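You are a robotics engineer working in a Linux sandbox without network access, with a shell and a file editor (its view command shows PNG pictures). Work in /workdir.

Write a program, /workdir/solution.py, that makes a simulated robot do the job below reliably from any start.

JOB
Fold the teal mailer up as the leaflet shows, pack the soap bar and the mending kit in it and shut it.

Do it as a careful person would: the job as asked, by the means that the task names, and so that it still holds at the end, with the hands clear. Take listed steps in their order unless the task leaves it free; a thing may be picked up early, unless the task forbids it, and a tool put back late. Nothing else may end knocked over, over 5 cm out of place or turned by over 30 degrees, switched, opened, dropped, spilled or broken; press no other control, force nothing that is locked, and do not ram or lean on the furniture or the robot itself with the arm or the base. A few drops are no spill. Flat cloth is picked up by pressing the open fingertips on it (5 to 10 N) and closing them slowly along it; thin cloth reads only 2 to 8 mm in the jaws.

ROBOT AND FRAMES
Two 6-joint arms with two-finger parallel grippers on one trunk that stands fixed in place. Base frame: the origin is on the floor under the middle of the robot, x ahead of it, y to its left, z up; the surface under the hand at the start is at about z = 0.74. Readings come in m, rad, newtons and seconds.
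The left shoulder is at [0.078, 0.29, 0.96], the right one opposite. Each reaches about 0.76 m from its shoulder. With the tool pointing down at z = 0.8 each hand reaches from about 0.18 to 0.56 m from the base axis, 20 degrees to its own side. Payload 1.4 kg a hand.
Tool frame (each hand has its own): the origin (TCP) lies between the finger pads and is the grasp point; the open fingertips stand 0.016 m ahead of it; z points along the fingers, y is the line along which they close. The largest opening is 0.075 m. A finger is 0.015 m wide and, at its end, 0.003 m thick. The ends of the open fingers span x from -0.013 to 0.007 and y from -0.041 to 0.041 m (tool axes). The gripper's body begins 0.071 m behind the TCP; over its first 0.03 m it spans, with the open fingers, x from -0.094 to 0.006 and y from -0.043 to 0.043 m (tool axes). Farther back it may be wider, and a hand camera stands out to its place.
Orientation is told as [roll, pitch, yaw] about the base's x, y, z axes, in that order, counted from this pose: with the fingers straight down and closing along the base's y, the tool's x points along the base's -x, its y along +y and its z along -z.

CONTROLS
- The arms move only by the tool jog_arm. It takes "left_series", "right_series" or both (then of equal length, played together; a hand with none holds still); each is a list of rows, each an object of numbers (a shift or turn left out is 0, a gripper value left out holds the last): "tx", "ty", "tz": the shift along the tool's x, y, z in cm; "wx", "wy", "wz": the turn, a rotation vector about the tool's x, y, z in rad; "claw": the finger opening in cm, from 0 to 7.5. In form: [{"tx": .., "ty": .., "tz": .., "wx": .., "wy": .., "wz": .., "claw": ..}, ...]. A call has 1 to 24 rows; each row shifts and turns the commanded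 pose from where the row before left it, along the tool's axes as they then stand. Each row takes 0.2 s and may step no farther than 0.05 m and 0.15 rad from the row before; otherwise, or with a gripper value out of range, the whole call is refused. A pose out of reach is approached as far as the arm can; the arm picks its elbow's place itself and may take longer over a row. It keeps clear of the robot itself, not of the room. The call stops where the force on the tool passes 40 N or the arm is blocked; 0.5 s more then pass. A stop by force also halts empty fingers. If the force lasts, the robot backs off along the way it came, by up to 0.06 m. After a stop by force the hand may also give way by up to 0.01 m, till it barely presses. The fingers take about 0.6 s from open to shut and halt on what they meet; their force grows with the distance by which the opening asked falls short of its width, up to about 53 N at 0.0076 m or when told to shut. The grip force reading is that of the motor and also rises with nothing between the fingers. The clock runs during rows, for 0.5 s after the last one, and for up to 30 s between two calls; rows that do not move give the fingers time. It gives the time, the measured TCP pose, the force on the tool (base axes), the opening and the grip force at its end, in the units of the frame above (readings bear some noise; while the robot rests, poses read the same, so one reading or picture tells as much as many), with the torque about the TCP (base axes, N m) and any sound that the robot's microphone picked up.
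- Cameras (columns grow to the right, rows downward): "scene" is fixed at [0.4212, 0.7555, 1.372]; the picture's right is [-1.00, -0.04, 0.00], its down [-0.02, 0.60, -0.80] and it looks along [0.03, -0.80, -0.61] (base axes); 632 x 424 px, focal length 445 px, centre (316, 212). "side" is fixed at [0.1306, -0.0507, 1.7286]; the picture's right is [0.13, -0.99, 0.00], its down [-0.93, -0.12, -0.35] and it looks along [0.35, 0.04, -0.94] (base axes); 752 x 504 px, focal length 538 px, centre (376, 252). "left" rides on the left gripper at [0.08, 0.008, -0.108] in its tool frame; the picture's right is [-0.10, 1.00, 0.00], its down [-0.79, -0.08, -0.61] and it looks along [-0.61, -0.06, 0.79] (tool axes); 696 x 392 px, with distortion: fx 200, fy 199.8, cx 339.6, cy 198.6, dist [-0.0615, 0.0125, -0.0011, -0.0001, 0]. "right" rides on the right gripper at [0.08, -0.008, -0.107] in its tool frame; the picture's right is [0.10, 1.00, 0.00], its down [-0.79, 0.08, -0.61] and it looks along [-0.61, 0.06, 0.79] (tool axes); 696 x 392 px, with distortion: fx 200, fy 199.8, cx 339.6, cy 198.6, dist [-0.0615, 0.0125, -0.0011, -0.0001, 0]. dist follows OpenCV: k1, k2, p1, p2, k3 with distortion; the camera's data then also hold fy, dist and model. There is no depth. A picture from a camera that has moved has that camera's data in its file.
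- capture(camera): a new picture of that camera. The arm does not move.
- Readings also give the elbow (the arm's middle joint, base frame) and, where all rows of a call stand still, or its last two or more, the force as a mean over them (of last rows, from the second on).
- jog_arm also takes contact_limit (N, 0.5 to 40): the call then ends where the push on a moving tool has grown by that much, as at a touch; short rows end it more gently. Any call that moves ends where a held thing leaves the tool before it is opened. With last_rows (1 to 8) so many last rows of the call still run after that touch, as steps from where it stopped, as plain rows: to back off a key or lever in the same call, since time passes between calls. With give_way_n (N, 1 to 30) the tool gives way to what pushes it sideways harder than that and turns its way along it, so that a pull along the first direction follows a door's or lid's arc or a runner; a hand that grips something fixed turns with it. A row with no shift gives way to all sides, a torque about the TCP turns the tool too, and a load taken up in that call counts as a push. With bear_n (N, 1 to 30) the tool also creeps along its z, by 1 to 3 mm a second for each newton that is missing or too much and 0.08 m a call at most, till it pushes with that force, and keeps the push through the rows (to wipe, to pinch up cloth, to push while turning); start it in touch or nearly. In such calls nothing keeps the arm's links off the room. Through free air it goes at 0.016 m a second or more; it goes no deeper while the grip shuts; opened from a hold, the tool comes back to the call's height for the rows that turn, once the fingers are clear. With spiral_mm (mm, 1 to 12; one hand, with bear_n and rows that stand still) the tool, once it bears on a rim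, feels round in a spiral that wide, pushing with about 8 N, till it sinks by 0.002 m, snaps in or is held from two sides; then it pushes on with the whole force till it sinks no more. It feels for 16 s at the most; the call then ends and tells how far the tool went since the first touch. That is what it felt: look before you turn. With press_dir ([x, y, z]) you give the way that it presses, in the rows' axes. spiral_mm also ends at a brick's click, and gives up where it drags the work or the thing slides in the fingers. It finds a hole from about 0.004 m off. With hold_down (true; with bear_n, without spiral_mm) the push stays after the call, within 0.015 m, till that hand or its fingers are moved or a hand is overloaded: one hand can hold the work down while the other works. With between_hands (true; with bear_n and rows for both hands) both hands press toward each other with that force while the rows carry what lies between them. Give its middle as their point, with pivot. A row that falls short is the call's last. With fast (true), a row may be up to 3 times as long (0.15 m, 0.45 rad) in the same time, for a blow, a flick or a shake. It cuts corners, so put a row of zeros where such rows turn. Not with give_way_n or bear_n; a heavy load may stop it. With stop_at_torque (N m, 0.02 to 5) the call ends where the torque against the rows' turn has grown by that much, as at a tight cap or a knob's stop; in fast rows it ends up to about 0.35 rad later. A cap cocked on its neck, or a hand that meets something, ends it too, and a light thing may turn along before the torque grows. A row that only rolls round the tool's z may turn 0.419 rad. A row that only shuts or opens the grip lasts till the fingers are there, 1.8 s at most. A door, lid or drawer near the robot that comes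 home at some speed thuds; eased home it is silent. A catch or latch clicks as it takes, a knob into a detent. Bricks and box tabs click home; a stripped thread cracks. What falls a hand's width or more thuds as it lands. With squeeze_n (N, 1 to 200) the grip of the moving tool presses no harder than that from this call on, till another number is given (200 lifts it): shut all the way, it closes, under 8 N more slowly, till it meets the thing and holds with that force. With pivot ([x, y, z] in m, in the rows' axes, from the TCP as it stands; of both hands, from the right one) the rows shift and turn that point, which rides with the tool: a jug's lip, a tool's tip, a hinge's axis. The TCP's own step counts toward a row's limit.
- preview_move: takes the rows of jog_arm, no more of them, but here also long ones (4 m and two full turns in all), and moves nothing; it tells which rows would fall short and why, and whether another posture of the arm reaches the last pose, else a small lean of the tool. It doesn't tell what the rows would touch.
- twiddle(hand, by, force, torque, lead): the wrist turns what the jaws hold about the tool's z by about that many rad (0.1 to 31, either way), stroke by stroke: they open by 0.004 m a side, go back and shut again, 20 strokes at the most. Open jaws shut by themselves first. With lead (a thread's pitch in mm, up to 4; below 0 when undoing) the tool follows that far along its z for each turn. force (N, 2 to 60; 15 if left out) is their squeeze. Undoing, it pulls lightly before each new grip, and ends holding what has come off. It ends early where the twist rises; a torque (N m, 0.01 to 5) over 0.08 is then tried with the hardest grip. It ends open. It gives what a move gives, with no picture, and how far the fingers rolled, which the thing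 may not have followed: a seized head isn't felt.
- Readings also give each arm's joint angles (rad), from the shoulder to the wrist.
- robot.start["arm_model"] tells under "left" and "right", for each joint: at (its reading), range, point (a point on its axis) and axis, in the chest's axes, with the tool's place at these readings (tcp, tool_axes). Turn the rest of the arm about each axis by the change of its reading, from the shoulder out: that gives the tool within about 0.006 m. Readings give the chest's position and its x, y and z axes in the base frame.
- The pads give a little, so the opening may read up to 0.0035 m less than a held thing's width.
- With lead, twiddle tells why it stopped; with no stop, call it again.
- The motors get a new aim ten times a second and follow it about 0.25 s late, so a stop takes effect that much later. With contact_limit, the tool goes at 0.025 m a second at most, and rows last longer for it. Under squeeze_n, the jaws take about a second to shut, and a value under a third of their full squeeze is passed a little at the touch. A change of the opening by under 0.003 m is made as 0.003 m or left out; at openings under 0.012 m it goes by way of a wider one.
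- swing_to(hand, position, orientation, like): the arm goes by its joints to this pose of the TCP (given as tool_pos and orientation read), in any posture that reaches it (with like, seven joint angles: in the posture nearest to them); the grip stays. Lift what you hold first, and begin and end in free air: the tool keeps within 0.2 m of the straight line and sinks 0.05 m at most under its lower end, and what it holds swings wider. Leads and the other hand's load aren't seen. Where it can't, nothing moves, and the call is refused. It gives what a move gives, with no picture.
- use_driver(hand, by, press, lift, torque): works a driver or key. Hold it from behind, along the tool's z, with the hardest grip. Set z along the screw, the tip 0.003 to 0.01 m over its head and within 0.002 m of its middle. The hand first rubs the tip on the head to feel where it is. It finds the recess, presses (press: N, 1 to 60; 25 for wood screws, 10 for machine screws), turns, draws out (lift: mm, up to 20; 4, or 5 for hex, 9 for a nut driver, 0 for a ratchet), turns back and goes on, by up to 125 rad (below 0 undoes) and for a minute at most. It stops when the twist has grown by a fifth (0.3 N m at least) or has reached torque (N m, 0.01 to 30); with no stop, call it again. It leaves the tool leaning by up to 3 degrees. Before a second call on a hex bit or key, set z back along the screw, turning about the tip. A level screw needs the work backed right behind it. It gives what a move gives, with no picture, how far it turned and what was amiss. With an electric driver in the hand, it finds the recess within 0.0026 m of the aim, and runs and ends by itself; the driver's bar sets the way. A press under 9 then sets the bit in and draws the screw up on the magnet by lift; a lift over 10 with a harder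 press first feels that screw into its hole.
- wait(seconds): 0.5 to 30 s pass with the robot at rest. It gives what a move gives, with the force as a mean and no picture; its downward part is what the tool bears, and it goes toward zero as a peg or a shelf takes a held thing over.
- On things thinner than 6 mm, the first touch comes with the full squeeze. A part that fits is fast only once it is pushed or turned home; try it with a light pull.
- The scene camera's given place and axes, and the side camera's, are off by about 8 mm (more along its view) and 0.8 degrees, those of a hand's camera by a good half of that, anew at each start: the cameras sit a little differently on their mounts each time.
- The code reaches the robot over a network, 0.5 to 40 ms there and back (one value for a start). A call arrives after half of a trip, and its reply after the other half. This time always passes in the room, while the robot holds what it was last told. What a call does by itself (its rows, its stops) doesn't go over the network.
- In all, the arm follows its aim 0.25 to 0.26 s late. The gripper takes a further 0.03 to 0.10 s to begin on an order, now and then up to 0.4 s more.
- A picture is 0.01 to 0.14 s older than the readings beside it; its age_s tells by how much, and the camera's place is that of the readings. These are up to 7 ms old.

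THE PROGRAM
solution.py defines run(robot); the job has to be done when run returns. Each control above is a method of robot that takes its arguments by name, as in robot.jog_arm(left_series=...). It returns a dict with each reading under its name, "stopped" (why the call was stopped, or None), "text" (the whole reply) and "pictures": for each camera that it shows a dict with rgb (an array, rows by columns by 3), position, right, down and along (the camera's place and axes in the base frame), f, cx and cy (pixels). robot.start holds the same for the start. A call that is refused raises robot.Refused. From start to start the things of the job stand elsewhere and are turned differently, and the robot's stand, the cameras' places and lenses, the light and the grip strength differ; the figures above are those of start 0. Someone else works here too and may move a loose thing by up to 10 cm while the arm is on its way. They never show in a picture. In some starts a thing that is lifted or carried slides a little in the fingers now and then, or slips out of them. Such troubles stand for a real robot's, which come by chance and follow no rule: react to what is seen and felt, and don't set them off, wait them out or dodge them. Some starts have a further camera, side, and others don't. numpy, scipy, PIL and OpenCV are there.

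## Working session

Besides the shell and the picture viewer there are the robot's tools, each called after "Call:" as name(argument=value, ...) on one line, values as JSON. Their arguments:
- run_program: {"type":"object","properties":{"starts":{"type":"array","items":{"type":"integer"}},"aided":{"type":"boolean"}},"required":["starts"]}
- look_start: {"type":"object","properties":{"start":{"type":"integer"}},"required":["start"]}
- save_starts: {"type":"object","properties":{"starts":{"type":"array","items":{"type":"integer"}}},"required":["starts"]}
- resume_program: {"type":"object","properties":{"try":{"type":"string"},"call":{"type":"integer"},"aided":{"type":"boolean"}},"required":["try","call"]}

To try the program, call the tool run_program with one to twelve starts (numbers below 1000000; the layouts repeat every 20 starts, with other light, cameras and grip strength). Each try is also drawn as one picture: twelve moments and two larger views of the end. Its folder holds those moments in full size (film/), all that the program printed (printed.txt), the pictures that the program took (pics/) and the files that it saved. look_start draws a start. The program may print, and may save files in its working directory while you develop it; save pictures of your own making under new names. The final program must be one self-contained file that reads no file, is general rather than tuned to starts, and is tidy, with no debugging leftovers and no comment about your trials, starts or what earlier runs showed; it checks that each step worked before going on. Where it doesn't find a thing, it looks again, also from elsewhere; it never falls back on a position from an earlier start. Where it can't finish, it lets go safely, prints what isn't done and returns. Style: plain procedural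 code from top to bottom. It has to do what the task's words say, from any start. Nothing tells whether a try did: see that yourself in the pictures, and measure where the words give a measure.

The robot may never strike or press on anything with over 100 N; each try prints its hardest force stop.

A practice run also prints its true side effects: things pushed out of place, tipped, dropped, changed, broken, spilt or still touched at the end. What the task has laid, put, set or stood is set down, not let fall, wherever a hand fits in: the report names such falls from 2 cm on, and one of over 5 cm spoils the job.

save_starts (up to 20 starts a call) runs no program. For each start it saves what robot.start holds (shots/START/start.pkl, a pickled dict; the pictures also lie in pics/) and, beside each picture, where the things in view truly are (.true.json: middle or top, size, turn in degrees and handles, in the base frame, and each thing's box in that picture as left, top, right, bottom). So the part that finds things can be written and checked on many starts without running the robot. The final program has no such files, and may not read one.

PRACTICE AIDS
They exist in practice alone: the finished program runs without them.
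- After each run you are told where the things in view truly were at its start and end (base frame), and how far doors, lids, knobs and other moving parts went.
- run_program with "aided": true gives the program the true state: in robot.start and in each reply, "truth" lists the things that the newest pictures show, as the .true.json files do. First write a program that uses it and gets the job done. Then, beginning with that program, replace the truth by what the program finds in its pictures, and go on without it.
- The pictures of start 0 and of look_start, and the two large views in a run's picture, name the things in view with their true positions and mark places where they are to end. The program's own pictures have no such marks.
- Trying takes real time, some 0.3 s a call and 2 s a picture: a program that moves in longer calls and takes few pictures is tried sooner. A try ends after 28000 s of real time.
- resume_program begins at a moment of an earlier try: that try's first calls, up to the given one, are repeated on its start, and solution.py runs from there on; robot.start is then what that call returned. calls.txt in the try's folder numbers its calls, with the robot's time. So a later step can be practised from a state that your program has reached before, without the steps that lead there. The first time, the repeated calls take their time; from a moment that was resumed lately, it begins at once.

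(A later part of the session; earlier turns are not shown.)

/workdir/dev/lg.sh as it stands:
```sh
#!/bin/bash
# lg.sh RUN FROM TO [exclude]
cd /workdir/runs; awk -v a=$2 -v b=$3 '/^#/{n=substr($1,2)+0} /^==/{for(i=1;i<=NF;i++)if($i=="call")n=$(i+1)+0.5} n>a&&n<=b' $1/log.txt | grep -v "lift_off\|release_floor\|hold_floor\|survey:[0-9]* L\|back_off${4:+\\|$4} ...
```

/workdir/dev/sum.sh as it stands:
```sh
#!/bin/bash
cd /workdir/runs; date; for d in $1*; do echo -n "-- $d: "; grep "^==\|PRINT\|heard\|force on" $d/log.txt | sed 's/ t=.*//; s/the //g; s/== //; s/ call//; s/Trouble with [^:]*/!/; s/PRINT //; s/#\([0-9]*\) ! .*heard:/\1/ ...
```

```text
truly, at the end (base frame, m): teal mailer middle [0.41, 0.001, 0.741], turned -92.0 degrees; soap bar middle [0.41, 0.033, 0.752], turned -2.0 degrees; teal mailer inside top [0.414, 0.001, 0.743], turned -92.0 degrees; mending kit middle [0.415, -0.029, 0.752], turned 179.0 degrees; teal mailer right wall top middle [0.407, -0.084, 0.805], turned to 81.3 degrees (shut 90.0, open 0.0); teal mailer left wall top middle [0.413, 0.086, 0.805], turned to 80.5 degrees (shut 90.0, open 0.0); teal mailer right front ear middle [0.376, -0.083, 0.772], turned to 89.5 degrees (shut 90.0, open 0.0); teal mailer right outer wall middle [0.407, -0.088, 0.773], turned to 89.6 degrees (shut 90.0, open 0.0); teal mailer left front ear middle [0.383, 0.087, 0.772], turned to 89.5 degrees (shut 90.0, open 0.0); teal mailer right inner wall middle [0.407, -0.081, 0.775], turned to 98.0 degrees (shut 90.0, open 0.0); teal mailer right lid wing middle [0.408, -0.076, 0.779], turned to 91.9 degrees (shut 90.0, open 0.0); teal mailer left outer wall middle [0.413, 0.089, 0.773], turned to 89.6 degrees (shut 90.0, open 0.0); teal mailer left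 inner wall middle [0.413, 0.082, 0.775], turned to 98.8 degrees (shut 90.0, open 0.0); teal mailer left lid wing middle [0.414, 0.077, 0.779], turned to 92.4 degrees (shut 90.0, open 0.0); teal mailer right back ear middle [0.436, -0.086, 0.771], turned to 89.5 degrees (shut 90.0, open 0.0); teal mailer left back ear middle [0.443, 0.085, 0.771], turned to 89.5 degrees (shut 90.0, open 0.0)
truly, parts that move: teal mailer left inner wall turns from 90 (shut) to 0 (open) degrees: 0 at the start, 0 to 111.6 on the way, 98.8 at the end; teal mailer right front ear turns from 90 (shut) to 0 (open) degrees: -0 at the start, -76.2 to 169.8 on the way, 89.5 at the end; teal mailer left wall top turns from 90 (shut) to 0 (open) degrees: 0 at the start, 0 to 95.9 on the way, 80.5 at the end; teal mailer left outer wall turns from 90 (shut) to 0 (open) degrees: -0 at the start, -1 to 90.4 on the way, 89.6 at the end; teal mailer left back ear turns from 90 (shut) to 0 (open) degrees: 0 at the start, -77.2 to 172 on the way, 89.5 at the end; teal mailer front wall turns from 90 (shut) to 0 (open) degrees: 0 at the start, 0 to 161.1 on the way, 89.2 at the end; teal mailer left front ear turns from 90 (shut) to 0 (open) degrees: -0 at the start, -76.2 to 167.8 on the way, 89.5 at the end; teal mailer left lid wing turns from 90 (shut) to 0 (open) degrees: 0 at the start, 0 to 172 on the way, 92.4 at the end
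The mailer is folded, packed and shut.

start 18: the program ran to its end; ended at 846 s after 445 calls; force stops 0; side effects: none; picture: runs/099_start18/film.png
truly, at the start (base frame, m): teal mailer middle [0.42, -0.008, 0.741], turned -65.0 degrees; soap bar middle [0.531, 0.243, 0.749], turned -164.0 degrees; teal mailer inside top [0.424, -0.007, 0.743], turned -65.0 degrees; mending kit middle [0.503, -0.423, 0.749], turned -58.0 degrees; teal mailer left inner wall middle [0.34, 0.163, 0.741], turned to 0.0 degrees (shut 90.0, open 0.0); teal mailer left wall top middle [0.354, 0.132, 0.741], turned to 0.0 degrees (shut 90.0, open 0.0); teal mailer left outer wall middle [0.369, 0.1, 0.741], turned to -0.0 degrees (shut 90.0, open 0.0); teal mailer left back ear middle [0.45, 0.126, 0.741], turned to 0.0 degrees (shut 90.0, open 0.0); teal mailer left lid wing middle [0.531, 0.154, 0.741], turned to 0.0 degrees (shut 90.0, open 0.0)
truly, at the end (base frame, m): teal mailer middle [0.403, 0.0, 0.741], turned -91.0 degrees; soap bar middle [0.403, 0.03, 0.752], turned 179.0 degrees; teal mailer inside top [0.407, 0.0, 0.743], turned -91.0 degrees; mending kit middle [0.405, -0.028, 0.752], turned -1.0 degrees; teal mailer right wall top middle [0.401, -0.085, 0.805], turned to 81.9 degrees (shut 90.0, open 0.0); teal mailer left wall top middle [0.405, 0.085, 0.805], turned to 81.2 degrees (shut 90.0, open 0.0); teal mailer right front ear middle [0.371, -0.084, 0.772], turned to 89.5 degrees (shut 90.0, open 0.0); teal mailer right outer wall middle [0.401, -0.088, 0.773], turned to 89.6 degrees (shut 90.0, open 0.0); teal mailer left front ear middle [0.374, 0.086, 0.772], turned to 89.5 degrees (shut 90.0, open 0.0); teal mailer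 left outer wall middle [0.405, 0.089, 0.773], turned to 89.6 degrees (shut 90.0, open 0.0); teal mailer right inner wall middle [0.401, -0.081, 0.774], turned to 97.4 degrees (shut 90.0, open 0.0); teal mailer right lid wing middle [0.403, -0.076, 0.779], turned to 91.8 degrees (shut 90.0, open 0.0); teal mailer left inner wall middle [0.404, 0.081, 0.775], turned to 98.0 degrees (shut 90.0, open 0.0); teal mailer left lid wing middle [0.405, 0.076, 0.779], turned to 91.7 degrees (shut 90.0, open 0.0); teal mailer right back ear middle [0.431, -0.086, 0.771], turned to 89.5 degrees (shut 90.0, open 0.0); teal mailer left back ear middle [0.434, 0.085, 0.771], turned to 89.5 degrees (shut 90.0, open 0.0)
truly, parts that move: teal mailer left inner wall turns from 90 (shut) to 0 (open) degrees: 0 at the start, 0 to 110.8 on the way, 98 at the end; teal mailer left wall top turns from 90 (shut) to 0 (open) degrees: 0 at the start, 0 to 97.9 on the way, 81.2 at the end; teal mailer left outer wall turns from 90 (shut) to 0 (open) degrees: -0 at the start, -4.4 to 90.4 on the way, 89.6 at the end; teal mailer left back ear turns from 90 (shut) to 0 (open) degrees: 0 at the start, -77.7 to 172 on the way, 89.5 at the end; teal mailer left lid wing turns from 90 (shut) to 0 (open) degrees: 0 at the start, 0 to 172 on the way, 91.7 at the end; teal mailer right front ear turns from 90 (shut) to 0 (open) degrees: -0 at the start, -73.8 to 172 on the way, 89.5 at the end; teal mailer right wall top turns from 90 (shut) to 0 (open) degrees: 0 at the start, 0 to 99.1 on the way, 81.9 at the end; teal mailer right outer wall turns from 90 (shut) to 0 (open) degrees: -0 at the start, -0.1 to 90.4 on the way, 89.6 at the end
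The mailer is folded, packed and shut.

start 19: the program ran to its end; ended at 757 s after 392 calls; force stops 1, the hardest at 40 N; side effects: none; picture: runs/099_start19/film.png
truly, at the start (base frame, m): teal mailer middle [0.467, 0.099, 0.741], turned -80.0 degrees; soap bar middle [0.467, 0.484, 0.749], turned -141.0 degrees; teal mailer inside top [0.471, 0.099, 0.743], turned -80.0 degrees; mending kit middle [0.45, -0.254, 0.749], turned -58.0 degrees; striped t-shirt middle [0.568, -0.611, 0.772], its own corners (two of the hem, then the upper outer ends) [[0.489, -0.615, 0.741], [0.561, -0.607, 0.741], [0.617, -0.709, 0.741], [0.513, -0.534, 0.741]], the middle of its top edge [0.652, -0.633, 0.745], 20% lying open; teal mailer left inner wall middle [0.435, 0.285, 0.741], turned to 0.0 degrees (shut 90.0, open 0.0); teal mailer left wall top middle [0.441, 0.251, 0.741], turned to 0.0 degrees (shut 90.0, open 0.0); teal mailer left front ear middle [0.366, 0.192, 0.741], turned to -0.0 degrees (shut 90.0, open 0.0); teal mailer left outer wall middle [0.447, 0.217, 0.741], turned to -0.0 degrees (shut 90.0, open 0.0); teal mailer right inner wall middle [0.499, -0.088, 0.741], turned to 0.0 degrees (shut 90.0, open 0.0)
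truly, at the end (base frame, m): teal mailer middle [0.398, -0.008, 0.741], turned -93.0 degrees; soap bar middle [0.4, 0.025, 0.752], turned 176.0 degrees; teal mailer inside top [0.402, -0.008, 0.743], turned -93.0 degrees; mending kit middle [0.396, -0.038, 0.752], turned -3.0 degrees; teal mailer right wall top middle [0.394, -0.093, 0.805], turned to 81.9 degrees (shut 90.0, open 0.0); teal mailer left wall top middle [0.402, 0.078, 0.805], turned to 80.4 degrees (shut 90.0, open 0.0); teal mailer right front ear middle [0.363, -0.091, 0.772], turned to 89.5 degrees (shut 90.0, open 0.0); teal mailer right outer wall middle [0.393, -0.096, 0.773], turned to 89.6 degrees (shut 90.0, open 0.0); teal mailer left front ear middle [0.371, 0.079, 0.772], turned to 89.5 degrees (shut 90.0, open 0.0); teal mailer right inner wall middle [0.394, -0.089, 0.774], turned to 97.4 degrees (shut 90.0, open 0.0); teal mailer right lid wing middle [0.395, -0.084, 0.779], turned to 91.7 degrees (shut 90.0, open 0.0); teal mailer left outer wall middle [0.402, 0.081, 0.773], turned to 89.6 degrees (shut 90.0, open 0.0); teal mailer left inner wall middle [0.402, 0.074, 0.775], turned to 98.8 degrees (shut 90.0, open 0.0); teal mailer left lid wing middle [0.403, 0.068, 0.779], turned to 92.1 degrees (shut 90.0, open 0.0); teal mailer right back ear middle [0.423, -0.094, 0.771], turned to 89.5 degrees (shut 90.0, open 0.0); teal mailer left back ear middle [0.431, 0.076, 0.771], turned to 89.5 degrees (shut 90.0, open 0.0)
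truly, parts that move: teal mailer left inner wall turns from 90 (shut) to 0 (open) degrees: 0 at the start, 0 to 110.7 on the way, 98.8 at the end; teal mailer left wall top turns from 90 (shut) to 0 (open) degrees: 0 at the start, 0 to 93.2 on the way, 80.4 at the end; teal mailer left front ear turns from 90 (shut) to 0 (open) degrees: -0 at the start, -74.9 to 164.7 on the way, 89.5 at the end; teal mailer left outer wall turns from 90 (shut) to 0 (open) degrees: -0 at the start, -0.7 to 90.4 on the way, 89.6 at the end; teal mailer right inner wall turns from 90 (shut) to 0 (open) degrees: 0 at the start, -0.1 to 105.1 on the way, 97.4 at the end; teal mailer right front ear turns from 90 (shut) to 0 (open) degrees: -0 at the start, -74.9 to 172 on the way, 89.5 at the end; teal mailer right wall top turns from 90 (shut) to 0 (open) degrees: 0 at the start, 0 to 99.4 on the way, 81.9 at the end; teal mailer left back ear turns from 90 (shut) to 0 (open) degrees: 0 at the start, -74.9 to 172 on the way, 89.5 at the end
The mailer is folded, packed and shut.

start 20: the program ran to its end; ended at 757 s after 396 calls; force stops 1, the hardest at 40 N; side effects: none; picture: runs/099_start20/film.png
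truly, at the start (base frame, m): teal mailer middle [0.369, -0.019, 0.741], turned -100.0 degrees; soap bar middle [0.449, 0.33, 0.749], turned 41.0 degrees; teal mailer inside top [0.373, -0.02, 0.743], turned -100.0 degrees; mending kit middle [0.491, -0.334, 0.749], turned -180.0 degrees; teal mailer left front ear middle [0.306, 0.103, 0.741], turned to -0.0 degrees (shut 90.0, open 0.0); teal mailer left outer wall middle [0.391, 0.099, 0.741], turned to -0.0 degrees (shut 90.0, open 0.0); teal mailer left wall top middle [0.397, 0.133, 0.741], turned to 0.0 degrees (shut 90.0, open 0.0); teal mailer left inner wall middle [0.403, 0.167, 0.741], turned to 0.0 degrees (shut 90.0, open 0.0); teal mailer right outer wall middle [0.347, -0.137, 0.741], turned to -0.0 degrees (shut 90.0, open 0.0); teal mailer right front ear middle [0.266, -0.111, 0.741], turned to -0.0 degrees (shut 90.0, open 0.0); teal mailer right wall top middle [0.341, -0.171, 0.741], turned to 0.0 degrees (shut 90.0, open 0.0); teal mailer right inner wall middle [0.335, -0.205, 0.741], turned to 0.0 degrees (shut 90.0, open 0.0); teal mailer front wall middle [0.285, -0.004, 0.741], turned to 0.0 degrees (shut 90.0, open 0.0); teal mailer right back ear middle [0.432, -0.141, 0.741], turned to 0.0 degrees (shut 90.0, open 0.0); teal mailer left back ear middle [0.471, 0.073, 0.741], turned to 0.0 degrees (shut 90.0, open 0.0); teal mailer back wall middle [0.453, -0.035, 0.741], turned to -0.0 degrees (shut 90.0, open 0.0)
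truly, at the end (base frame, m): teal mailer middle [0.402, -0.001, 0.741], turned -90.0 degrees; soap bar middle [0.411, 0.027, 0.752], turned 0.0 degrees; teal mailer inside top [0.406, -0.001, 0.743], turned -90.0 degrees; mending kit middle [0.403, -0.033, 0.752], turned -180.0 degrees; teal mailer right wall top middle [0.402, -0.086, 0.805], turned to 82.2 degrees (shut 90.0, open 0.0); teal mailer left wall top middle [0.402, 0.085, 0.805], turned to 80.5 degrees (shut 90.0, open 0.0); teal mailer right front ear middle [0.372, -0.086, 0.772], turned to 89.5 degrees (shut 90.0, open 0.0); teal mailer left front ear middle [0.371, 0.084, 0.772], turned to 89.5 degrees (shut 90.0, open 0.0); teal mailer right outer wall middle [0.402, -0.089, 0.773], turned to 89.6 degrees (shut 90.0, open 0.0); teal mailer left outer wall middle [0.402, 0.088, 0.773], turned to 89.6 degrees (shut 90.0, open 0.0); teal mailer right inner wall middle [0.402, -0.082, 0.774], turned to 97.1 degrees (shut 90.0, open 0.0); teal mailer right lid wing middle [0.404, -0.077, 0.779], turned to 92.5 degrees (shut 90.0, open 0.0); teal mailer left inner wall middle [0.402, 0.081, 0.775], turned to 98.7 degrees (shut 90.0, open 0.0); teal mailer left lid wing middle [0.403, 0.076, 0.779], turned to 91.8 degrees (shut 90.0, open 0.0); teal mailer right back ear middle [0.432, -0.086, 0.771], turned to 89.5 degrees (shut 90.0, open 0.0); teal mailer left back ear middle [0.431, 0.085, 0.771], turned to 89.5 degrees (shut 90.0, open 0.0)
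truly, parts that move: teal mailer left front ear turns from 90 (shut) to 0 (open) degrees: -0 at the start, -77.2 to 170.5 on the way, 89.5 at the end; teal mailer left outer wall turns from 90 (shut) to 0 (open) degrees: -0 at the start, -3.3 to 90.4 on the way, 89.6 at the end; teal mailer left wall top turns from 90 (shut) to 0 (open) degrees: 0 at the start, 0 to 95.3 on the way, 80.5 at the end; teal mailer left inner wall turns from 90 (shut) to 0 (open) degrees: 0 at the start, 0 to 110.9 on the way, 98.7 at the end; teal mailer right outer wall turns from 90 (shut) to 0 (open) degrees: -0 at the start, -0.1 to 90.4 on the way, 89.6 at the end; teal mailer right front ear turns from 90 (shut) to 0 (open) degrees: -0 at the start, -77.2 to 169.9 on the way, 89.5 at the end; teal mailer right wall top turns from 90 (shut) to 0 (open) degrees: 0 at the start, 0 to 99.4 on the way, 82.2 at the end; teal mailer right inner wall turns from 90 (shut) to 0 (open) degrees: 0 at the start, 0 to 100.8 on the way, 97.1 at the end
The mailer is folded, packed and shut.

start 21: the program ran to its end; ended at 764 s after 397 calls; force stops 0; side effects: none; picture: runs/099_start21/film.png
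truly, at the start (base frame, m): teal mailer middle [0.387, 0.164, 0.741], turned -119.0 degrees; soap bar middle [0.389, 0.405, 0.749], turned -18.0 degrees; teal mailer inside top [0.391, 0.162, 0.743], turned -119.0 degrees; mending kit middle [0.44, -0.246, 0.749], turned 104.0 degrees; teal mailer front wall middle [0.312, 0.204, 0.741], turned to 0.0 degrees (shut 90.0, open 0.0); teal mailer left front ear middle [0.365, 0.299, 0.741], turned to -0.0 degrees (shut 90.0, open 0.0); teal mailer left outer wall middle [0.445, 0.269, 0.741], turned to -0.0 degrees (shut 90.0, open 0.0); teal mailer right front ear middle [0.261, 0.108, 0.741], turned to -0.0 degrees (shut 90.0, open 0.0); teal mailer left wall top middle [0.461, 0.3, 0.741], turned to 0.0 degrees (shut 90.0, open 0.0); teal mailer left inner wall middle [0.478, 0.33, 0.741], turned to 0.0 degrees (shut 90.0, open 0.0); teal mailer right outer wall middle [0.33, 0.058, 0.741], turned to -0.0 degrees (shut 90.0, open 0.0); teal mailer left back ear middle [0.513, 0.219, 0.741], turned to 0.0 degrees (shut 90.0, open 0.0); teal mailer back wall middle [0.463, 0.123, 0.741], turned to -0.0 degrees (shut 90.0, open 0.0); teal mailer right wall top middle [0.313, 0.028, 0.741], turned to 0.0 degrees (shut 90.0, open 0.0); striped t-shirt middle [0.468, -0.661, 0.772], its own corners (two of the hem, then the upper outer ends) [[0.389, -0.665, 0.741], [0.461, -0.657, 0.741], [0.517, -0.759, 0.741], [0.413, -0.584, 0.741]], the middle of its top edge [0.552, -0.683, 0.745], 20% lying open; teal mailer right inner wall middle [0.297, -0.002, 0.741], turned to 0.0 degrees (shut 90.0, open 0.0)
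truly, at the end (base frame, m): teal mailer middle [0.402, 0.006, 0.741], turned -90.0 degrees; soap bar middle [0.411, 0.033, 0.752], turned 1.0 degrees; teal mailer inside top [0.406, 0.006, 0.743], turned -90.0 degrees; mending kit middle [0.401, -0.025, 0.752], turned -179.0 degrees; teal mailer right wall top middle [0.402, -0.079, 0.805], turned to 81.9 degrees (shut 90.0, open 0.0); teal mailer left wall top middle [0.402, 0.091, 0.805], turned to 80.2 degrees (shut 90.0, open 0.0); teal mailer left front ear middle [0.371, 0.091, 0.772], turned to 89.5 degrees (shut 90.0, open 0.0); teal mailer right front ear middle [0.372, -0.079, 0.772], turned to 89.5 degrees (shut 90.0, open 0.0); teal mailer right outer wall middle [0.402, -0.083, 0.773], turned to 89.6 degrees (shut 90.0, open 0.0); teal mailer left outer wall middle [0.402, 0.094, 0.773], turned to 89.6 degrees (shut 90.0, open 0.0); teal mailer right inner wall middle [0.402, -0.075, 0.774], turned to 97.4 degrees (shut 90.0, open 0.0); teal mailer left inner wall middle [0.402, 0.087, 0.775], turned to 99.0 degrees (shut 90.0, open 0.0); teal mailer left lid wing middle [0.403, 0.082, 0.779], turned to 91.3 degrees (shut 90.0, open 0.0); teal mailer right lid wing middle [0.403, -0.067, 0.779], turned to 100.5 degrees (shut 90.0, open 0.0); teal mailer right back ear middle [0.432, -0.079, 0.771], turned to 89.5 degrees (shut 90.0, open 0.0); teal mailer left back ear middle [0.431, 0.091, 0.771], turned to 89.5 degrees (shut 90.0, open 0.0)
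truly, parts that move: teal mailer front wall turns from 90 (shut) to 0 (open) degrees: 0 at the start, 0 to 161.7 on the way, 89.2 at the end; teal mailer left front ear turns from 90 (shut) to 0 (open) degrees: -0 at the start, -78.7 to 164.2 on the way, 89.5 at the end; teal mailer left outer wall turns from 90 (shut) to 0 (open) degrees: -0 at the start, -5 to 90.4 on the way, 89.6 at the end; teal mailer right front ear turns from 90 (shut) to 0 (open) degrees: -0 at the start, -78.7 to 172 on the way, 89.5 at the end; teal mailer left wall top turns from 90 (shut) to 0 (open) degrees: 0 at the start, 0 to 93.1 on the way, 80.2 at the end; teal mailer left inner wall turns from 90 (shut) to 0 (open) degrees: 0 at the start, 0 to 110.2 on the way, 99 at the end; teal mailer right outer wall turns from 90 (shut) to 0 (open) degrees: -0 at the start, -0.1 to 90.4 on the way, 89.6 at the end; teal mailer left back ear turns from 90 (shut) to 0 (open) degrees: 0 at the start, -54.6 to 172 on the way, 89.5 at the end
The mailer is folded, packed and shut.

start 22: the program ran to its end; ended at 774 s after 403 calls; force stops 0; side effects: none; picture: runs/099_start22/film.png
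truly, at the start (base frame, m): teal mailer middle [0.393, -0.157, 0.741], turned -78.0 degrees; soap bar middle [0.365, 0.246, 0.749], turned 29.0 degrees; teal mailer inside top [0.397, -0.156, 0.743], turned -78.0 degrees; mending kit middle [0.381, -0.439, 0.749], turned 48.0 degrees; teal mailer left front ear middle [0.288, -0.069, 0.741], turned to -0.0 degrees (shut 90.0, open 0.0); teal mailer left inner wall middle [0.353, 0.028, 0.741], turned to 0.0 degrees (shut 90.0, open 0.0); teal mailer left wall top middle [0.36, -0.006, 0.741], turned to 0.0 degrees (shut 90.0, open 0.0); teal mailer left outer wall middle [0.368, -0.04, 0.741], turned to -0.0 degrees (shut 90.0, open 0.0); teal mailer right front ear middle [0.334, -0.281, 0.741], turned to -0.0 degrees (shut 90.0, open 0.0); teal mailer left back ear middle [0.452, -0.033, 0.741], turned to 0.0 degrees (shut 90.0, open 0.0); teal mailer front wall middle [0.31, -0.175, 0.741], turned to 0.0 degrees (shut 90.0, open 0.0); teal mailer right outer wall middle [0.418, -0.274, 0.741], turned to -0.0 degrees (shut 90.0, open 0.0); teal mailer right wall top middle [0.426, -0.309, 0.741], turned to 0.0 degrees (shut 90.0, open 0.0); teal mailer right inner wall middle [0.433, -0.342, 0.741], turned to 0.0 degrees (shut 90.0, open 0.0); teal mailer right back ear middle [0.498, -0.246, 0.741], turned to 0.0 degrees (shut 90.0, open 0.0); teal mailer back wall middle [0.477, -0.139, 0.741], turned to -0.0 degrees (shut 90.0, open 0.0)
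truly, at the end (base frame, m): teal mailer middle [0.403, 0.003, 0.741], turned -89.0 degrees; teal mailer inside top [0.407, 0.003, 0.743], turned -89.0 degrees; mending kit middle [0.405, -0.029, 0.752], turned 2.0 degrees; teal mailer right wall top middle [0.406, -0.082, 0.805], turned to 81.2 degrees (shut 90.0, open 0.0); teal mailer left wall top middle [0.401, 0.089, 0.805], turned to 80.6 degrees (shut 90.0, open 0.0); teal mailer right front ear middle [0.375, -0.083, 0.772], turned to 89.5 degrees (shut 90.0, open 0.0); teal mailer right outer wall middle [0.406, -0.085, 0.773], turned to 89.6 degrees (shut 90.0, open 0.0); teal mailer left front ear middle [0.371, 0.088, 0.772], turned to 89.5 degrees (shut 90.0, open 0.0); teal mailer left outer wall middle [0.401, 0.092, 0.773], turned to 89.6 degrees (shut 90.0, open 0.0); teal mailer right inner wall middle [0.405, -0.078, 0.775], turned to 98.0 degrees (shut 90.0, open 0.0); teal mailer right lid wing middle [0.406, -0.073, 0.779], turned to 92.5 degrees (shut 90.0, open 0.0); teal mailer left inner wall middle [0.401, 0.085, 0.775], turned to 98.7 degrees (shut 90.0, open 0.0); teal mailer left lid wing middle [0.402, 0.08, 0.779], turned to 91.7 degrees (shut 90.0, open 0.0); teal mailer left back ear middle [0.431, 0.089, 0.771], turned to 89.5 degrees (shut 90.0, open 0.0); teal mailer lid middle [0.404, 0.003, 0.802], turned to 91.3 degrees (shut 90.0, open 0.0); teal mailer front wall middle [0.349, 0.002, 0.773], turned to 89.2 degrees (shut 90.0, open 0.0)
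truly, parts that move: teal mailer left front ear turns from 90 (shut) to 0 (open) degrees: -0 at the start, -78.3 to 168.6 on the way, 89.5 at the end; teal mailer left inner wall turns from 90 (shut) to 0 (open) degrees: 0 at the start, 0 to 109.8 on the way, 98.7 at the end; teal mailer left wall top turns from 90 (shut) to 0 (open) degrees: 0 at the start, 0 to 98.5 on the way, 80.6 at the end; teal mailer left outer wall turns from 90 (shut) to 0 (open) degrees: -0 at the start, -3.6 to 90.4 on the way, 89.6 at the end; teal mailer right front ear turns from 90 (shut) to 0 (open) degrees: -0 at the start, -78.3 to 172 on the way, 89.5 at the end; teal mailer left back ear turns from 90 (shut) to 0 (open) degrees: 0 at the start, -78 to 172 on the way, 89.5 at the end; teal mailer front wall turns from 90 (shut) to 0 (open) degrees: 0 at the start, 0 to 161.6 on the way, 89.2 at the end; teal mailer right outer wall turns from 90 (shut) to 0 (open) degrees: -0 at the start, -0 to 90.4 on the way, 89.6 at the end
The mailer is folded, packed and shut.

start 23: the program ran to its end; ended at 780 s after 406 calls; force stops 1, the hardest at 40 N; side effects: none; picture: runs/099_start23/film.png
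truly, at the start (base frame, m): teal mailer middle [0.275, 0.007, 0.741], turned -104.0 degrees; soap bar middle [0.402, 0.251, 0.749], turned -63.0 degrees; teal mailer inside top [0.279, 0.006, 0.743], turned -104.0 degrees; mending kit middle [0.37, -0.348, 0.749], turned 110.0 degrees; teal mailer right back ear middle [0.331, -0.119, 0.741], turned to 0.0 degrees (shut 90.0, open 0.0); teal mailer right outer wall middle [0.247, -0.11, 0.741], turned to -0.0 degrees (shut 90.0, open 0.0); teal mailer right wall top middle [0.238, -0.144, 0.741], turned to 0.0 degrees (shut 90.0, open 0.0); teal mailer right inner wall middle [0.23, -0.177, 0.741], turned to 0.0 degrees (shut 90.0, open 0.0); teal mailer right lid wing middle [0.416, -0.131, 0.741], turned to 0.0 degrees (shut 90.0, open 0.0); teal mailer back wall middle [0.358, -0.014, 0.741], turned to -0.0 degrees (shut 90.0, open 0.0); teal mailer left outer wall middle [0.303, 0.123, 0.741], turned to -0.0 degrees (shut 90.0, open 0.0); teal mailer left front ear middle [0.219, 0.132, 0.741], turned to -0.0 degrees (shut 90.0, open 0.0); teal mailer right front ear middle [0.168, -0.079, 0.741], turned to -0.0 degrees (shut 90.0, open 0.0); teal mailer left wall top middle [0.311, 0.157, 0.741], turned to 0.0 degrees (shut 90.0, open 0.0); teal mailer front wall middle [0.192, 0.027, 0.741], turned to 0.0 degrees (shut 90.0, open 0.0); teal mailer lid middle [0.44, -0.033, 0.741], turned to -0.0 degrees (shut 90.0, open 0.0)
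truly, at the end (base frame, m): teal mailer middle [0.397, 0.004, 0.741], turned -91.0 degrees; teal mailer inside top [0.401, 0.004, 0.743], turned -91.0 degrees; mending kit middle [0.399, -0.025, 0.752], turned 180.0 degrees; teal mailer right wall top middle [0.395, -0.081, 0.805], turned to 80.4 degrees (shut 90.0, open 0.0); teal mailer left wall top middle [0.398, 0.089, 0.805], turned to 80.6 degrees (shut 90.0, open 0.0); teal mailer right front ear middle [0.365, -0.081, 0.772], turned to 89.5 degrees (shut 90.0, open 0.0); teal mailer right outer wall middle [0.395, -0.084, 0.773], turned to 89.6 degrees (shut 90.0, open 0.0); teal mailer left front ear middle [0.368, 0.09, 0.772], turned to 89.5 degrees (shut 90.0, open 0.0); teal mailer right inner wall middle [0.395, -0.077, 0.775], turned to 98.8 degrees (shut 90.0, open 0.0); teal mailer left outer wall middle [0.398, 0.092, 0.773], turned to 89.6 degrees (shut 90.0, open 0.0); teal mailer right lid wing middle [0.397, -0.069, 0.779], turned to 100.6 degrees (shut 90.0, open 0.0); teal mailer left inner wall middle [0.398, 0.085, 0.775], turned to 98.7 degrees (shut 90.0, open 0.0); teal mailer left lid wing middle [0.399, 0.08, 0.779], turned to 92.5 degrees (shut 90.0, open 0.0); teal mailer right back ear middle [0.425, -0.082, 0.771], turned to 89.5 degrees (shut 90.0, open 0.0); teal mailer left back ear middle [0.428, 0.089, 0.771], turned to 89.5 degrees (shut 90.0, open 0.0); teal mailer lid middle [0.397, 0.004, 0.802], turned to 91.3 degrees (shut 90.0, open 0.0)
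truly, parts that move: teal mailer right back ear turns from 90 (shut) to 0 (open) degrees: 0 at the start, -73.9 to 172 on the way, 89.5 at the end; teal mailer right outer wall turns from 90 (shut) to 0 (open) degrees: -0 at the start, -0 to 90.4 on the way, 89.6 at the end; teal mailer right wall top turns from 90 (shut) to 0 (open) degrees: 0 at the start, 0 to 99.4 on the way, 80.4 at the end; teal mailer right inner wall turns from 90 (shut) to 0 (open) degrees: 0 at the start, 0 to 109.2 on the way, 98.8 at the end; teal mailer right lid wing turns from 90 (shut) to 0 (open) degrees: 0 at the start, -1.3 to 172 on the way, 100.6 at the end; teal mailer back wall turns from 90 (shut) to 0 (open) degrees: -0 at the start, -0.5 to 161.3 on the way, 91.2 at the end; teal mailer left outer wall turns from 90 (shut) to 0 (open) degrees: -0 at the start, -4.7 to 90.4 on the way, 89.6 at the end; teal mailer left front ear turns from 90 (shut) to 0 (open) degrees: -0 at the start, -77.8 to 165.4 on the way, 89.5 at the end
The mailer is folded, packed and shut.
```

```bash
cd /workdir/dev; ./sum.sh 099
```

```text
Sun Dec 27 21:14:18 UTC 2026
-- 099_start11: ;room kit 21;slide 36;curl 46;start back 54;slide 75;raise back 85;slide 100;start front 110;raise front 128;left ears 143;pull left ears 161;lock left 184;194 FORCE latch_side;207 click, click;right ears 216;lock right 234;248 click, click;slide 264;pack soap 274;pack kit 295;left wing 316;right wing 338;tuck flap 360;shutting lid 376;The mailer is folded, packed and shut.;end 406;
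-- 099_start13: ;room soap 21;slide 36;slide 46;slide 56;curl 66;start back 74;raise back 94;slide 109;start front 119;raise front 137;left ears 152;pull left ears 170;177 FORCE pull_wall;lock left 196;210 click, click;right ears 226;lock right 244;255 FORCE latch_side;!: a move was cut short (stopped row 2 (right hand): forc;lock right 274;288 click, click;slide 304;pack soap 314;pack kit 335;left wing 356;right wing 378;tuck flap 400;!: a pose is out of right arm's reach.;tuck flap 418;!: a pose is out of right arm's reach.;tuck flap 436;!: a pose is out of right arm's reach.;tuck flap 454;!: a pose is out of right arm's reach.;tuck flap 472;!: a pose is out of right arm's reach.;Stopped: tuck flap does not succeed. Not done: foldi;end 498;
-- 099_start14: ;slide 21;slide 31;curl 41;start back 49;raise back 69;slide 84;start front 94;raise front 112;left ears 127;room soap 145;pull left ears 160;lock left 183;197 click, click;right ears 213;lock right 231;245 click, click;slide 261;pack soap 271;pack kit 292;left wing 313;right wing 335;tuck flap 357;shutting lid 373;The mailer is folded, packed and shut.;end 403;
-- 099_start16: ;room kit 21;slide 36;slide 46;curl 56;start back 64;raise back 84;slide 99;start front 109;raise front 127;left ears 142;pull left ears 160;lock left 183;204 click, click;right ears 213;lock right 231;245 click, click;slide 261;pack soap 271;pack kit 292;left wing 313;right wing 335;tuck flap 357;shutting lid 373;The mailer is folded, packed and shut.;end 403;
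-- 099_start18: ;room soap 21;slide 36;slide 46;slide 56;curl 66;start back 74;slide 96;start back 106;raise back 126;slide 141;start front 151;raise front 169;left ears 184;pull left ears 202;lock left 225;239 click, click;right ears 255;lock right 273;287 click, click;slide 303;pack soap 313;pack kit 334;left wing 355;right wing 377;tuck flap 399;shutting lid 415;The mailer is folded, packed and shut.;end 445;
-- 099_start19: ;room kit 21;slide 36;curl 46;start back 54;raise back 74;slide 89;start front 99;raise front 117;left ears 132;pull left ears 150;lock left 173;187 FORCE latch_side;196 click, click;right ears 205;lock right 223;236 click, click;slide 250;pack soap 260;pack kit 281;left wing 302;right wing 324;tuck flap 346;shutting lid 362;The mailer is folded, packed and shut.;end 392;
-- 099_start20: ;room soap 21;slide 36;curl 46;start back 54;raise back 74;slide 89;start front 99;raise front 117;left ears 132;pull left ears 150;157 FORCE pull_wall;lock left 176;197 click, click;right ears 206;lock right 224;236 click, click;slide 254;pack soap 264;pack kit 285;left wing 306;right wing 328;tuck flap 350;shutting lid 366;The mailer is folded, packed and shut.;end 396;
-- 099_start21: ;room kit 21;slide 36;slide 46;curl 56;start back 64;raise back 84;slide 99;start front 109;raise front 127;left ears 142;pull left ears 160;lock left 183;196 click, click;right ears 210;lock right 228;241 click, click;slide 255;pack soap 265;pack kit 286;left wing 307;right wing 329;tuck flap 351;shutting lid 367;The mailer is folded, packed and shut.;end 397;
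-- 099_start22: ;room soap 21;slide 36;slide 46;curl 56;start back 64;raise back 84;slide 99;start front 109;raise front 127;left ears 142;pull left ears 160;lock left 183;197 click, click;right ears 213;lock right 231;245 click, click;slide 261;pack soap 271;pack kit 292;left wing 313;right wing 335;tuck flap 357;shutting lid 373;The mailer is folded, packed and shut.;end 403;
-- 099_start23: ;room soap 21;slide 36;slide 46;curl 56;start back 64;raise back 85;slide 100;start front 110;raise front 128;left ears 143;pull left ears 161;lock left 184;198 FORCE latch_side;207 click, click;right ears 216;lock right 234;248 click, click;slide 264;pack soap 274;pack kit 295;left wing 316;right wing 338;tuck flap 360;shutting lid 376;The mailer is folded, packed and shut.;end 406;
-- 099_start7: ;room kit 21;slide 36;slide 46;curl 56;start back 64;raise back 85;slide 100;start front 110;raise front 128;left ears 143;pull left ears 161;lock left 184;205 click, click;right ears 214;lock right 232;244 click, click;slide 262;pack soap 272;pack kit 293;left wing 314;right wing 336;tuck flap 358;shutting lid 374;The mailer is folded, packed and shut.;end 404;
-- 099_start9: ;room soap 21;room kit 36;slide 51;slide 61;curl 71;start back 79;raise back 100;slide 115;start front 125;raise front 143;left ears 158;pull left ears 176;lock left 199;213 click, click;right ears 229;lock right 247;261 click, click;slide 277;pack soap 287;pack kit 308;left wing 329;right wing 351;tuck flap 373;shutting lid 389;The mailer is folded, packed and shut.;end 419;
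```

```bash
cd /workdir/dev; ./lg.sh 099_start13 400 410 'hold_item\|bear_down'; echo; ./lg.sh 099_start13 174 182;  ./lg.sh 099_start20 154 160; echo; ./lg.sh 099_start13 251 258; echo; ./lg.sh 099_start11 191 199; echo; ./lg.sh 099_start19 184 190; echo;  ./lg.sh 099_start23 195 201; grep -h "force on" /workdir/runs/099*/log.txt | cut -c1-120
```

```text
== folding the tuck flap call 400 t=743
#404 LOOK glance:808<fold_tuck:1497 96/122 at 403,1,0 d0,0,0 err 0,-8,1,-1 |  
PRINT Trouble with folding the tuck flap: a pose is out of the right arm's reach.

#175 LOOK glance:808<pull_walls:1163 259/276 at 438,-6,1 d1,1,0 err -1,-8,1,-2 | Rt=15(10) 
#176 pull_wall:1149 L30,87,42 e1,1,0 F0,0,0 o39.5 | Lw=12 | -1,-8,1,-2
#177 ! pull_wall:1150 stopped in row 1 (right hand): the force on the tool passed its limit at 40 N (the readings are from after the stop); the commande
#178 pull_wall:1150 L30,85,42 e1,-1,0 F0,0,0 o2.2 | Lw=15 | -1,-7,1,-2
#179 pull_wall:1153 L22,85,37 e4,-1,4 F0,0,1 o2.2 | B=93 | -1,-7,1,-2
#180 pull_wall:1154 L26,87,38 e5,1,2 F-1,0,0 o2.2 | B=88 | -1,-7,1,-2
#181 pull_wall:1155 L24,86,36 e2,0,0 F0,0,0 o30.2 | B=86 | -1,-7,1,-2
#182 pull_wall:1156 L23,85,92 e1,-1,0 F0,0,1 o30.2 | lid=-20 | -1,-7,1,-2
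#155 LOOK glance:808<pull_walls:1163 238/255 at 434,0,-3 d0,1,0 err -3,3,1,0 |  
#156 pull_wall:1149 L26,87,41 e-3,1,-1 F-1,0,1 o40.3 | Lw=15 | -3,3,1,0
#157 ! pull_wall:1150 stopped in row 1 (right hand): the force on the tool passed its limit at 40 N (the readings are from after the stop); the commande
#158 pull_wall:1150 L25,85,39 e-4,-1,-3 F-1,1,1 o2.3 | Rbe=-36 | -3,3,1,0
#159 pull_wall:1153 L18,85,32 e0,-1,-1 F-1,0,2 o2.3 | B=93 | -3,3,1,0
#160 pull_wall:1154 L22,86,35 e1,0,-2 F-1,0,1 o2.3 | B=87 | -3,3,1,0

#252 raise_side:1206 R-4,-64,66 e4,5,44 F9,10,-25 o44.5 | Rt=8 Ri=10 Rfe=111 Rbe=111 | 1,-5,1,0
#253 lock_side:1251 R-3,-70,65 e5,6,46 F8,6,-25 o31.1 | Rfe=108 Rbe=108 | 1,-5,1,0
#254 latch_side:1220 R0,-79,64 e2,3,50 F9,4,-26 o15.4 | Ri=6 Rfe=100 Rbe=100 | 1,-5,1,1
#255 ! latch_side:1221 stopped in row 2 (right hand): the force on the tool passed its limit at 40 N (the readings are from after the stop); the commande
PRINT Trouble with locking the right side: a move was cut short (stopped in row 2 (right hand): the force on the tool passed its limit at 40 N (the readings are from after the

#192 raise_side:1206 L-7,68,23 e1,-1,1 F0,-3,-3 o44.3 | Lt=94 Li=46 | 6,4,1,1
#193 lock_side:1251 L-8,74,16 e0,-2,-3 F0,-1,-1 o30.6 | Li=62 | 6,4,1,1
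#194 ! latch_side:1220 stopped in row 3 (right hand): the force on the tool passed its limit at 40 N (the readings are from after the stop); the commande
#195 ! latch_side:1220 stopped in row 7 (left hand): the held thing left the tool; the commanded pose is now the measured one
#196 latch_side:1220 L-4,83,15 e-2,1,1 F0,0,-1 o16.2 | Lt=70 Li=105 | 7,3,1,0
#197 latch_side:1221 L-6,84,15 e0,-1,-1 F-1,1,1 o8.3 | Li=110 | 6,3,1,1
#198 latch_side:1222 L-5,91,14 e1,7,-2 F-1,9,-4 o8.3 | 6,3,1,1
#199 latch_side:1223 L-7,96,11 e-1,7,-5 F-1,8,-4 o17.6 | Lt=78 Li=103 | 6,4,1,1

#185 latch_side:1221 L-3,85,17 e3,0,1 F-1,0,1 o8.5 | Li=111 | -1,-10,1,-2
#186 latch_side:1222 L-6,91,15 e1,7,-1 F-1,9,-3 o8.5 | -1,-10,1,-1
#187 ! latch_side:1223 stopped in row 4 (right hand): the force on the tool passed its limit at 40 N (the readings are from after the stop); the commande
#188 latch_side:1223 L-11,100,10 e-5,11,-6 F-1,7,-5 o19.1 | Lt=78 Li=102 | -2,-7,1,-1
#189 latch_side:1224 L-10,97,11 e-3,8,-5 F-1,2,-1 o18.6 | -2,-7,1,-1
#190 latch_side:1225 L0,81,14 e2,6,0 F0,-1,-1 o29.4 | -2,-7,1,-1

#196 latch_side:1221 L-7,85,16 e-1,1,0 F0,0,0 o8.4 | Li=111 | -6,4,1,0
#197 latch_side:1222 L-8,92,15 e-2,7,-1 F0,8,-5 o8.4 | -6,4,1,0
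#198 ! latch_side:1223 stopped in row 2 (right hand): the force on the tool passed its limit at 40 N (the readings are from after the stop); the commande
#199 latch_side:1223 L-11,101,12 e-5,12,-4 F0,7,-6 o19.3 | Lt=78 Li=102 | -6,7,1,0
#200 latch_side:1224 L-10,97,12 e-4,8,-4 F0,2,-2 o18.8 | -6,7,1,0
#201 latch_side:1225 L-1,81,17 e1,6,3 F0,-1,-2 o29.7 | -6,7,1,0
#194 ! latch_side:1220 stopped in row 3 (right hand): the force on the tool passed its limit at 40 N (the readings are f
#177 ! pull_wall:1150 stopped in row 1 (right hand): the force on the tool passed its limit at 40 N (the readings are fr
#255 ! latch_side:1221 stopped in row 2 (right hand): the force on the tool passed its limit at 40 N (the readings are f
PRINT Trouble with locking the right side: a move was cut short (stopped in row 2 (right hand): the force on the tool pa
#187 ! latch_side:1223 stopped in row 4 (right hand): the force on the tool passed its limit at 40 N (the readings are f
#157 ! pull_wall:1150 stopped in row 1 (right hand): the force on the tool passed its limit at 40 N (the readings are fr
#198 ! latch_side:1223 stopped in row 2 (right hand): the force on the tool passed its limit at 40 N (the readings are f
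```

```bash
cd /workdir/dev; ./lg.sh 099_start18 74 96; grep -h "short" /workdir/runs/099*/log.txt | cut -c1-150 | sed 's/out of reach, approached as far as the arm can//' | sort -k3,3 | head -30; sed -n 1,30p /workdir/runs/099_start13/calls.txt | cut -c1-200 | head -5
```

```text
== starting the back wall call 74 t=91
#75 start_back_wall:1032 L166,175,48 e1,0,3 F0,0,0 | 1,0,2,-1
#76 pinch_flap:982 R-2,-230,35 e-2,0,0 F0,0,0 o25.9 | 1,0,2,-1
#77 LOOK glance:808<pinch_flap:983 175/229 at 400,-1,5 d0,0,0 err 0,0,2,-1 | Rt=14(8) Ri=4(8) 
#78 pinch_flap:985 R-2,-194,31 e-2,3,4 F0,1,-2 o2.2 | Rt=16 Ri=20 | 1,4,2,-1
#79 tip_blank:993 R-21,-194,61 e-7,2,0 F1,0,-1 o2.2 | Ro=3 Ri=17 | -6,2,27,-2 t16
#80 start_back_wall:1035 L167,61,36 e-3,6,-9 F1,-2,1 | Lw=2 Rt=18 | 4,-5,33,-3 t16
#81 tip_blank:993 R-2,-198,42 e1,-2,3 F0,1,-1 o2.2 | B=3 Lo=-4 Lt=9 Lw=6 Ro=6 Rt=21 Ri=20 Rfe=4 | 7,-6,31,-1 t12
#82 release_flap:998 R-3,-198,40 e0,-2,1 F1,1,-1 o16.2 | Lo=-1 Lw=2 Ro=2 Rt=9 Ri=9 Rfe=1 | 15,-6,28,-6 t13
#83 release_flap:999 R1,-198,32 e1,-2,3 F1,1,-1 o50.2 | B=1 | 15,-6,29,-5 t11
#84 release_flap:1000 R-8,-241,95 e2,-1,0 F0,0,-1 o50.2 | 15,-7,30,-5 t11
#85 start_back_wall:1038 R-28,-132,122 e-3,-2,2 F1,1,-2 | 15,-7,30,-5 t11
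#86 bear_down:870 R-16,-15,17 e-1,0,3 F1,0,-2 | F=6 B=4 Lw=7 | 16,-8,22,-7 t12
#87 bear_down:871 R-17,-20,3 e-2,-5,0 F0,0,-20 | B=12 Lo=1 Lw=14 | 21,-11,8,-9 t7
#88 start_back_wall:1041 L32,44,50 e-20,-1,-7 F0,0,0 | F=0 B=7 Lw=3 | 21,-11,1,-9
#89 start_back_wall:1042 L151,54,63 e-1,-1,2 F0,0,0 | 21,-11,1,-9
#90 start_back_wall:1043 L87,249,88 e-3,-1,-2 F0,0,1 | 21,-11,1,-9
#94 LOOK survey:794 75/484 at 402,-7,4 d2,-7,-1 err 20,-4,7,-8 t5 | B=6(7) lid=-4 Lt=14(9) Lw=-20 Rt=14(9) Ri=3(8) Rfe=6(1) 
#96 LOOK locate:774<survey:796 291/459 at 423,-11,-3 d-9,-5,1 err -1,1,7,-1 t5 | F=5(0) B=-1(7) lid=0 Lt=14(9) Lfe=8(0) Lw=4 Rt=13(9) Ri=0(8) Rfe=7(1) 
#96 LOOK locate:774<survey:796 290/458 at 423,-11,-3 d-4,0,2 err -1,1,7,-1 t5 | F=5(0) B=-1(7) lid=0 Lt=14(9) Lfe=8(0) Lw=4 Ro=5(1) Rt=13(9) Ri=0(8) Rfe=7(1) 
#96 LOOK locate:774<survey:796 289/456 at 423,-11,-3 d1,1,1 err -1,1,7,-1 t5 | F=6(0) B=-1(7) lid=0 Lt=14(9) Lfe=7(0) Lw=4 Ro=5(1) Rt=14(9) Ri=0(8) Rfe=7(1) 
#96 REVIEW 304/448 | F=8(0) B=0(7) Lfe=10(0) Ro=8(1) Ri=-4(8) Rfe=9(1) 4.7s
#96 REVIEW 300/445 | F=7(0) B=0(7) Lfe=11(0) Ro=8(1) Ri=-4(8) Rfe=9(1) 4.1s
#67 ! bear_down:871 right hand : row 7 (row 7: the arm would meet the robot's body; short by 0.007 m and
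#77 ! bear_down:871 right hand : row 8 (row 8: the arm would meet the robot's body; short by 0.004 m and
#77 ! bear_down:871 right hand : row 8 (row 8: the arm would meet the robot's body; short by 0.008 m and
#92 ! bear_down:871 right hand : row 8 (row 8: the arm would meet the robot's body; short by 0.01 m and 
PRINT Trouble with locking the right side: a move was cut short (stopped in row 2 (right hand): the force on the tool passed its limit at 40 N (the re
1 0.2 s capture
2 0.3 s capture
3 0.3 s capture
4 0.4 s capture
5 6.2 s jog_arm
```

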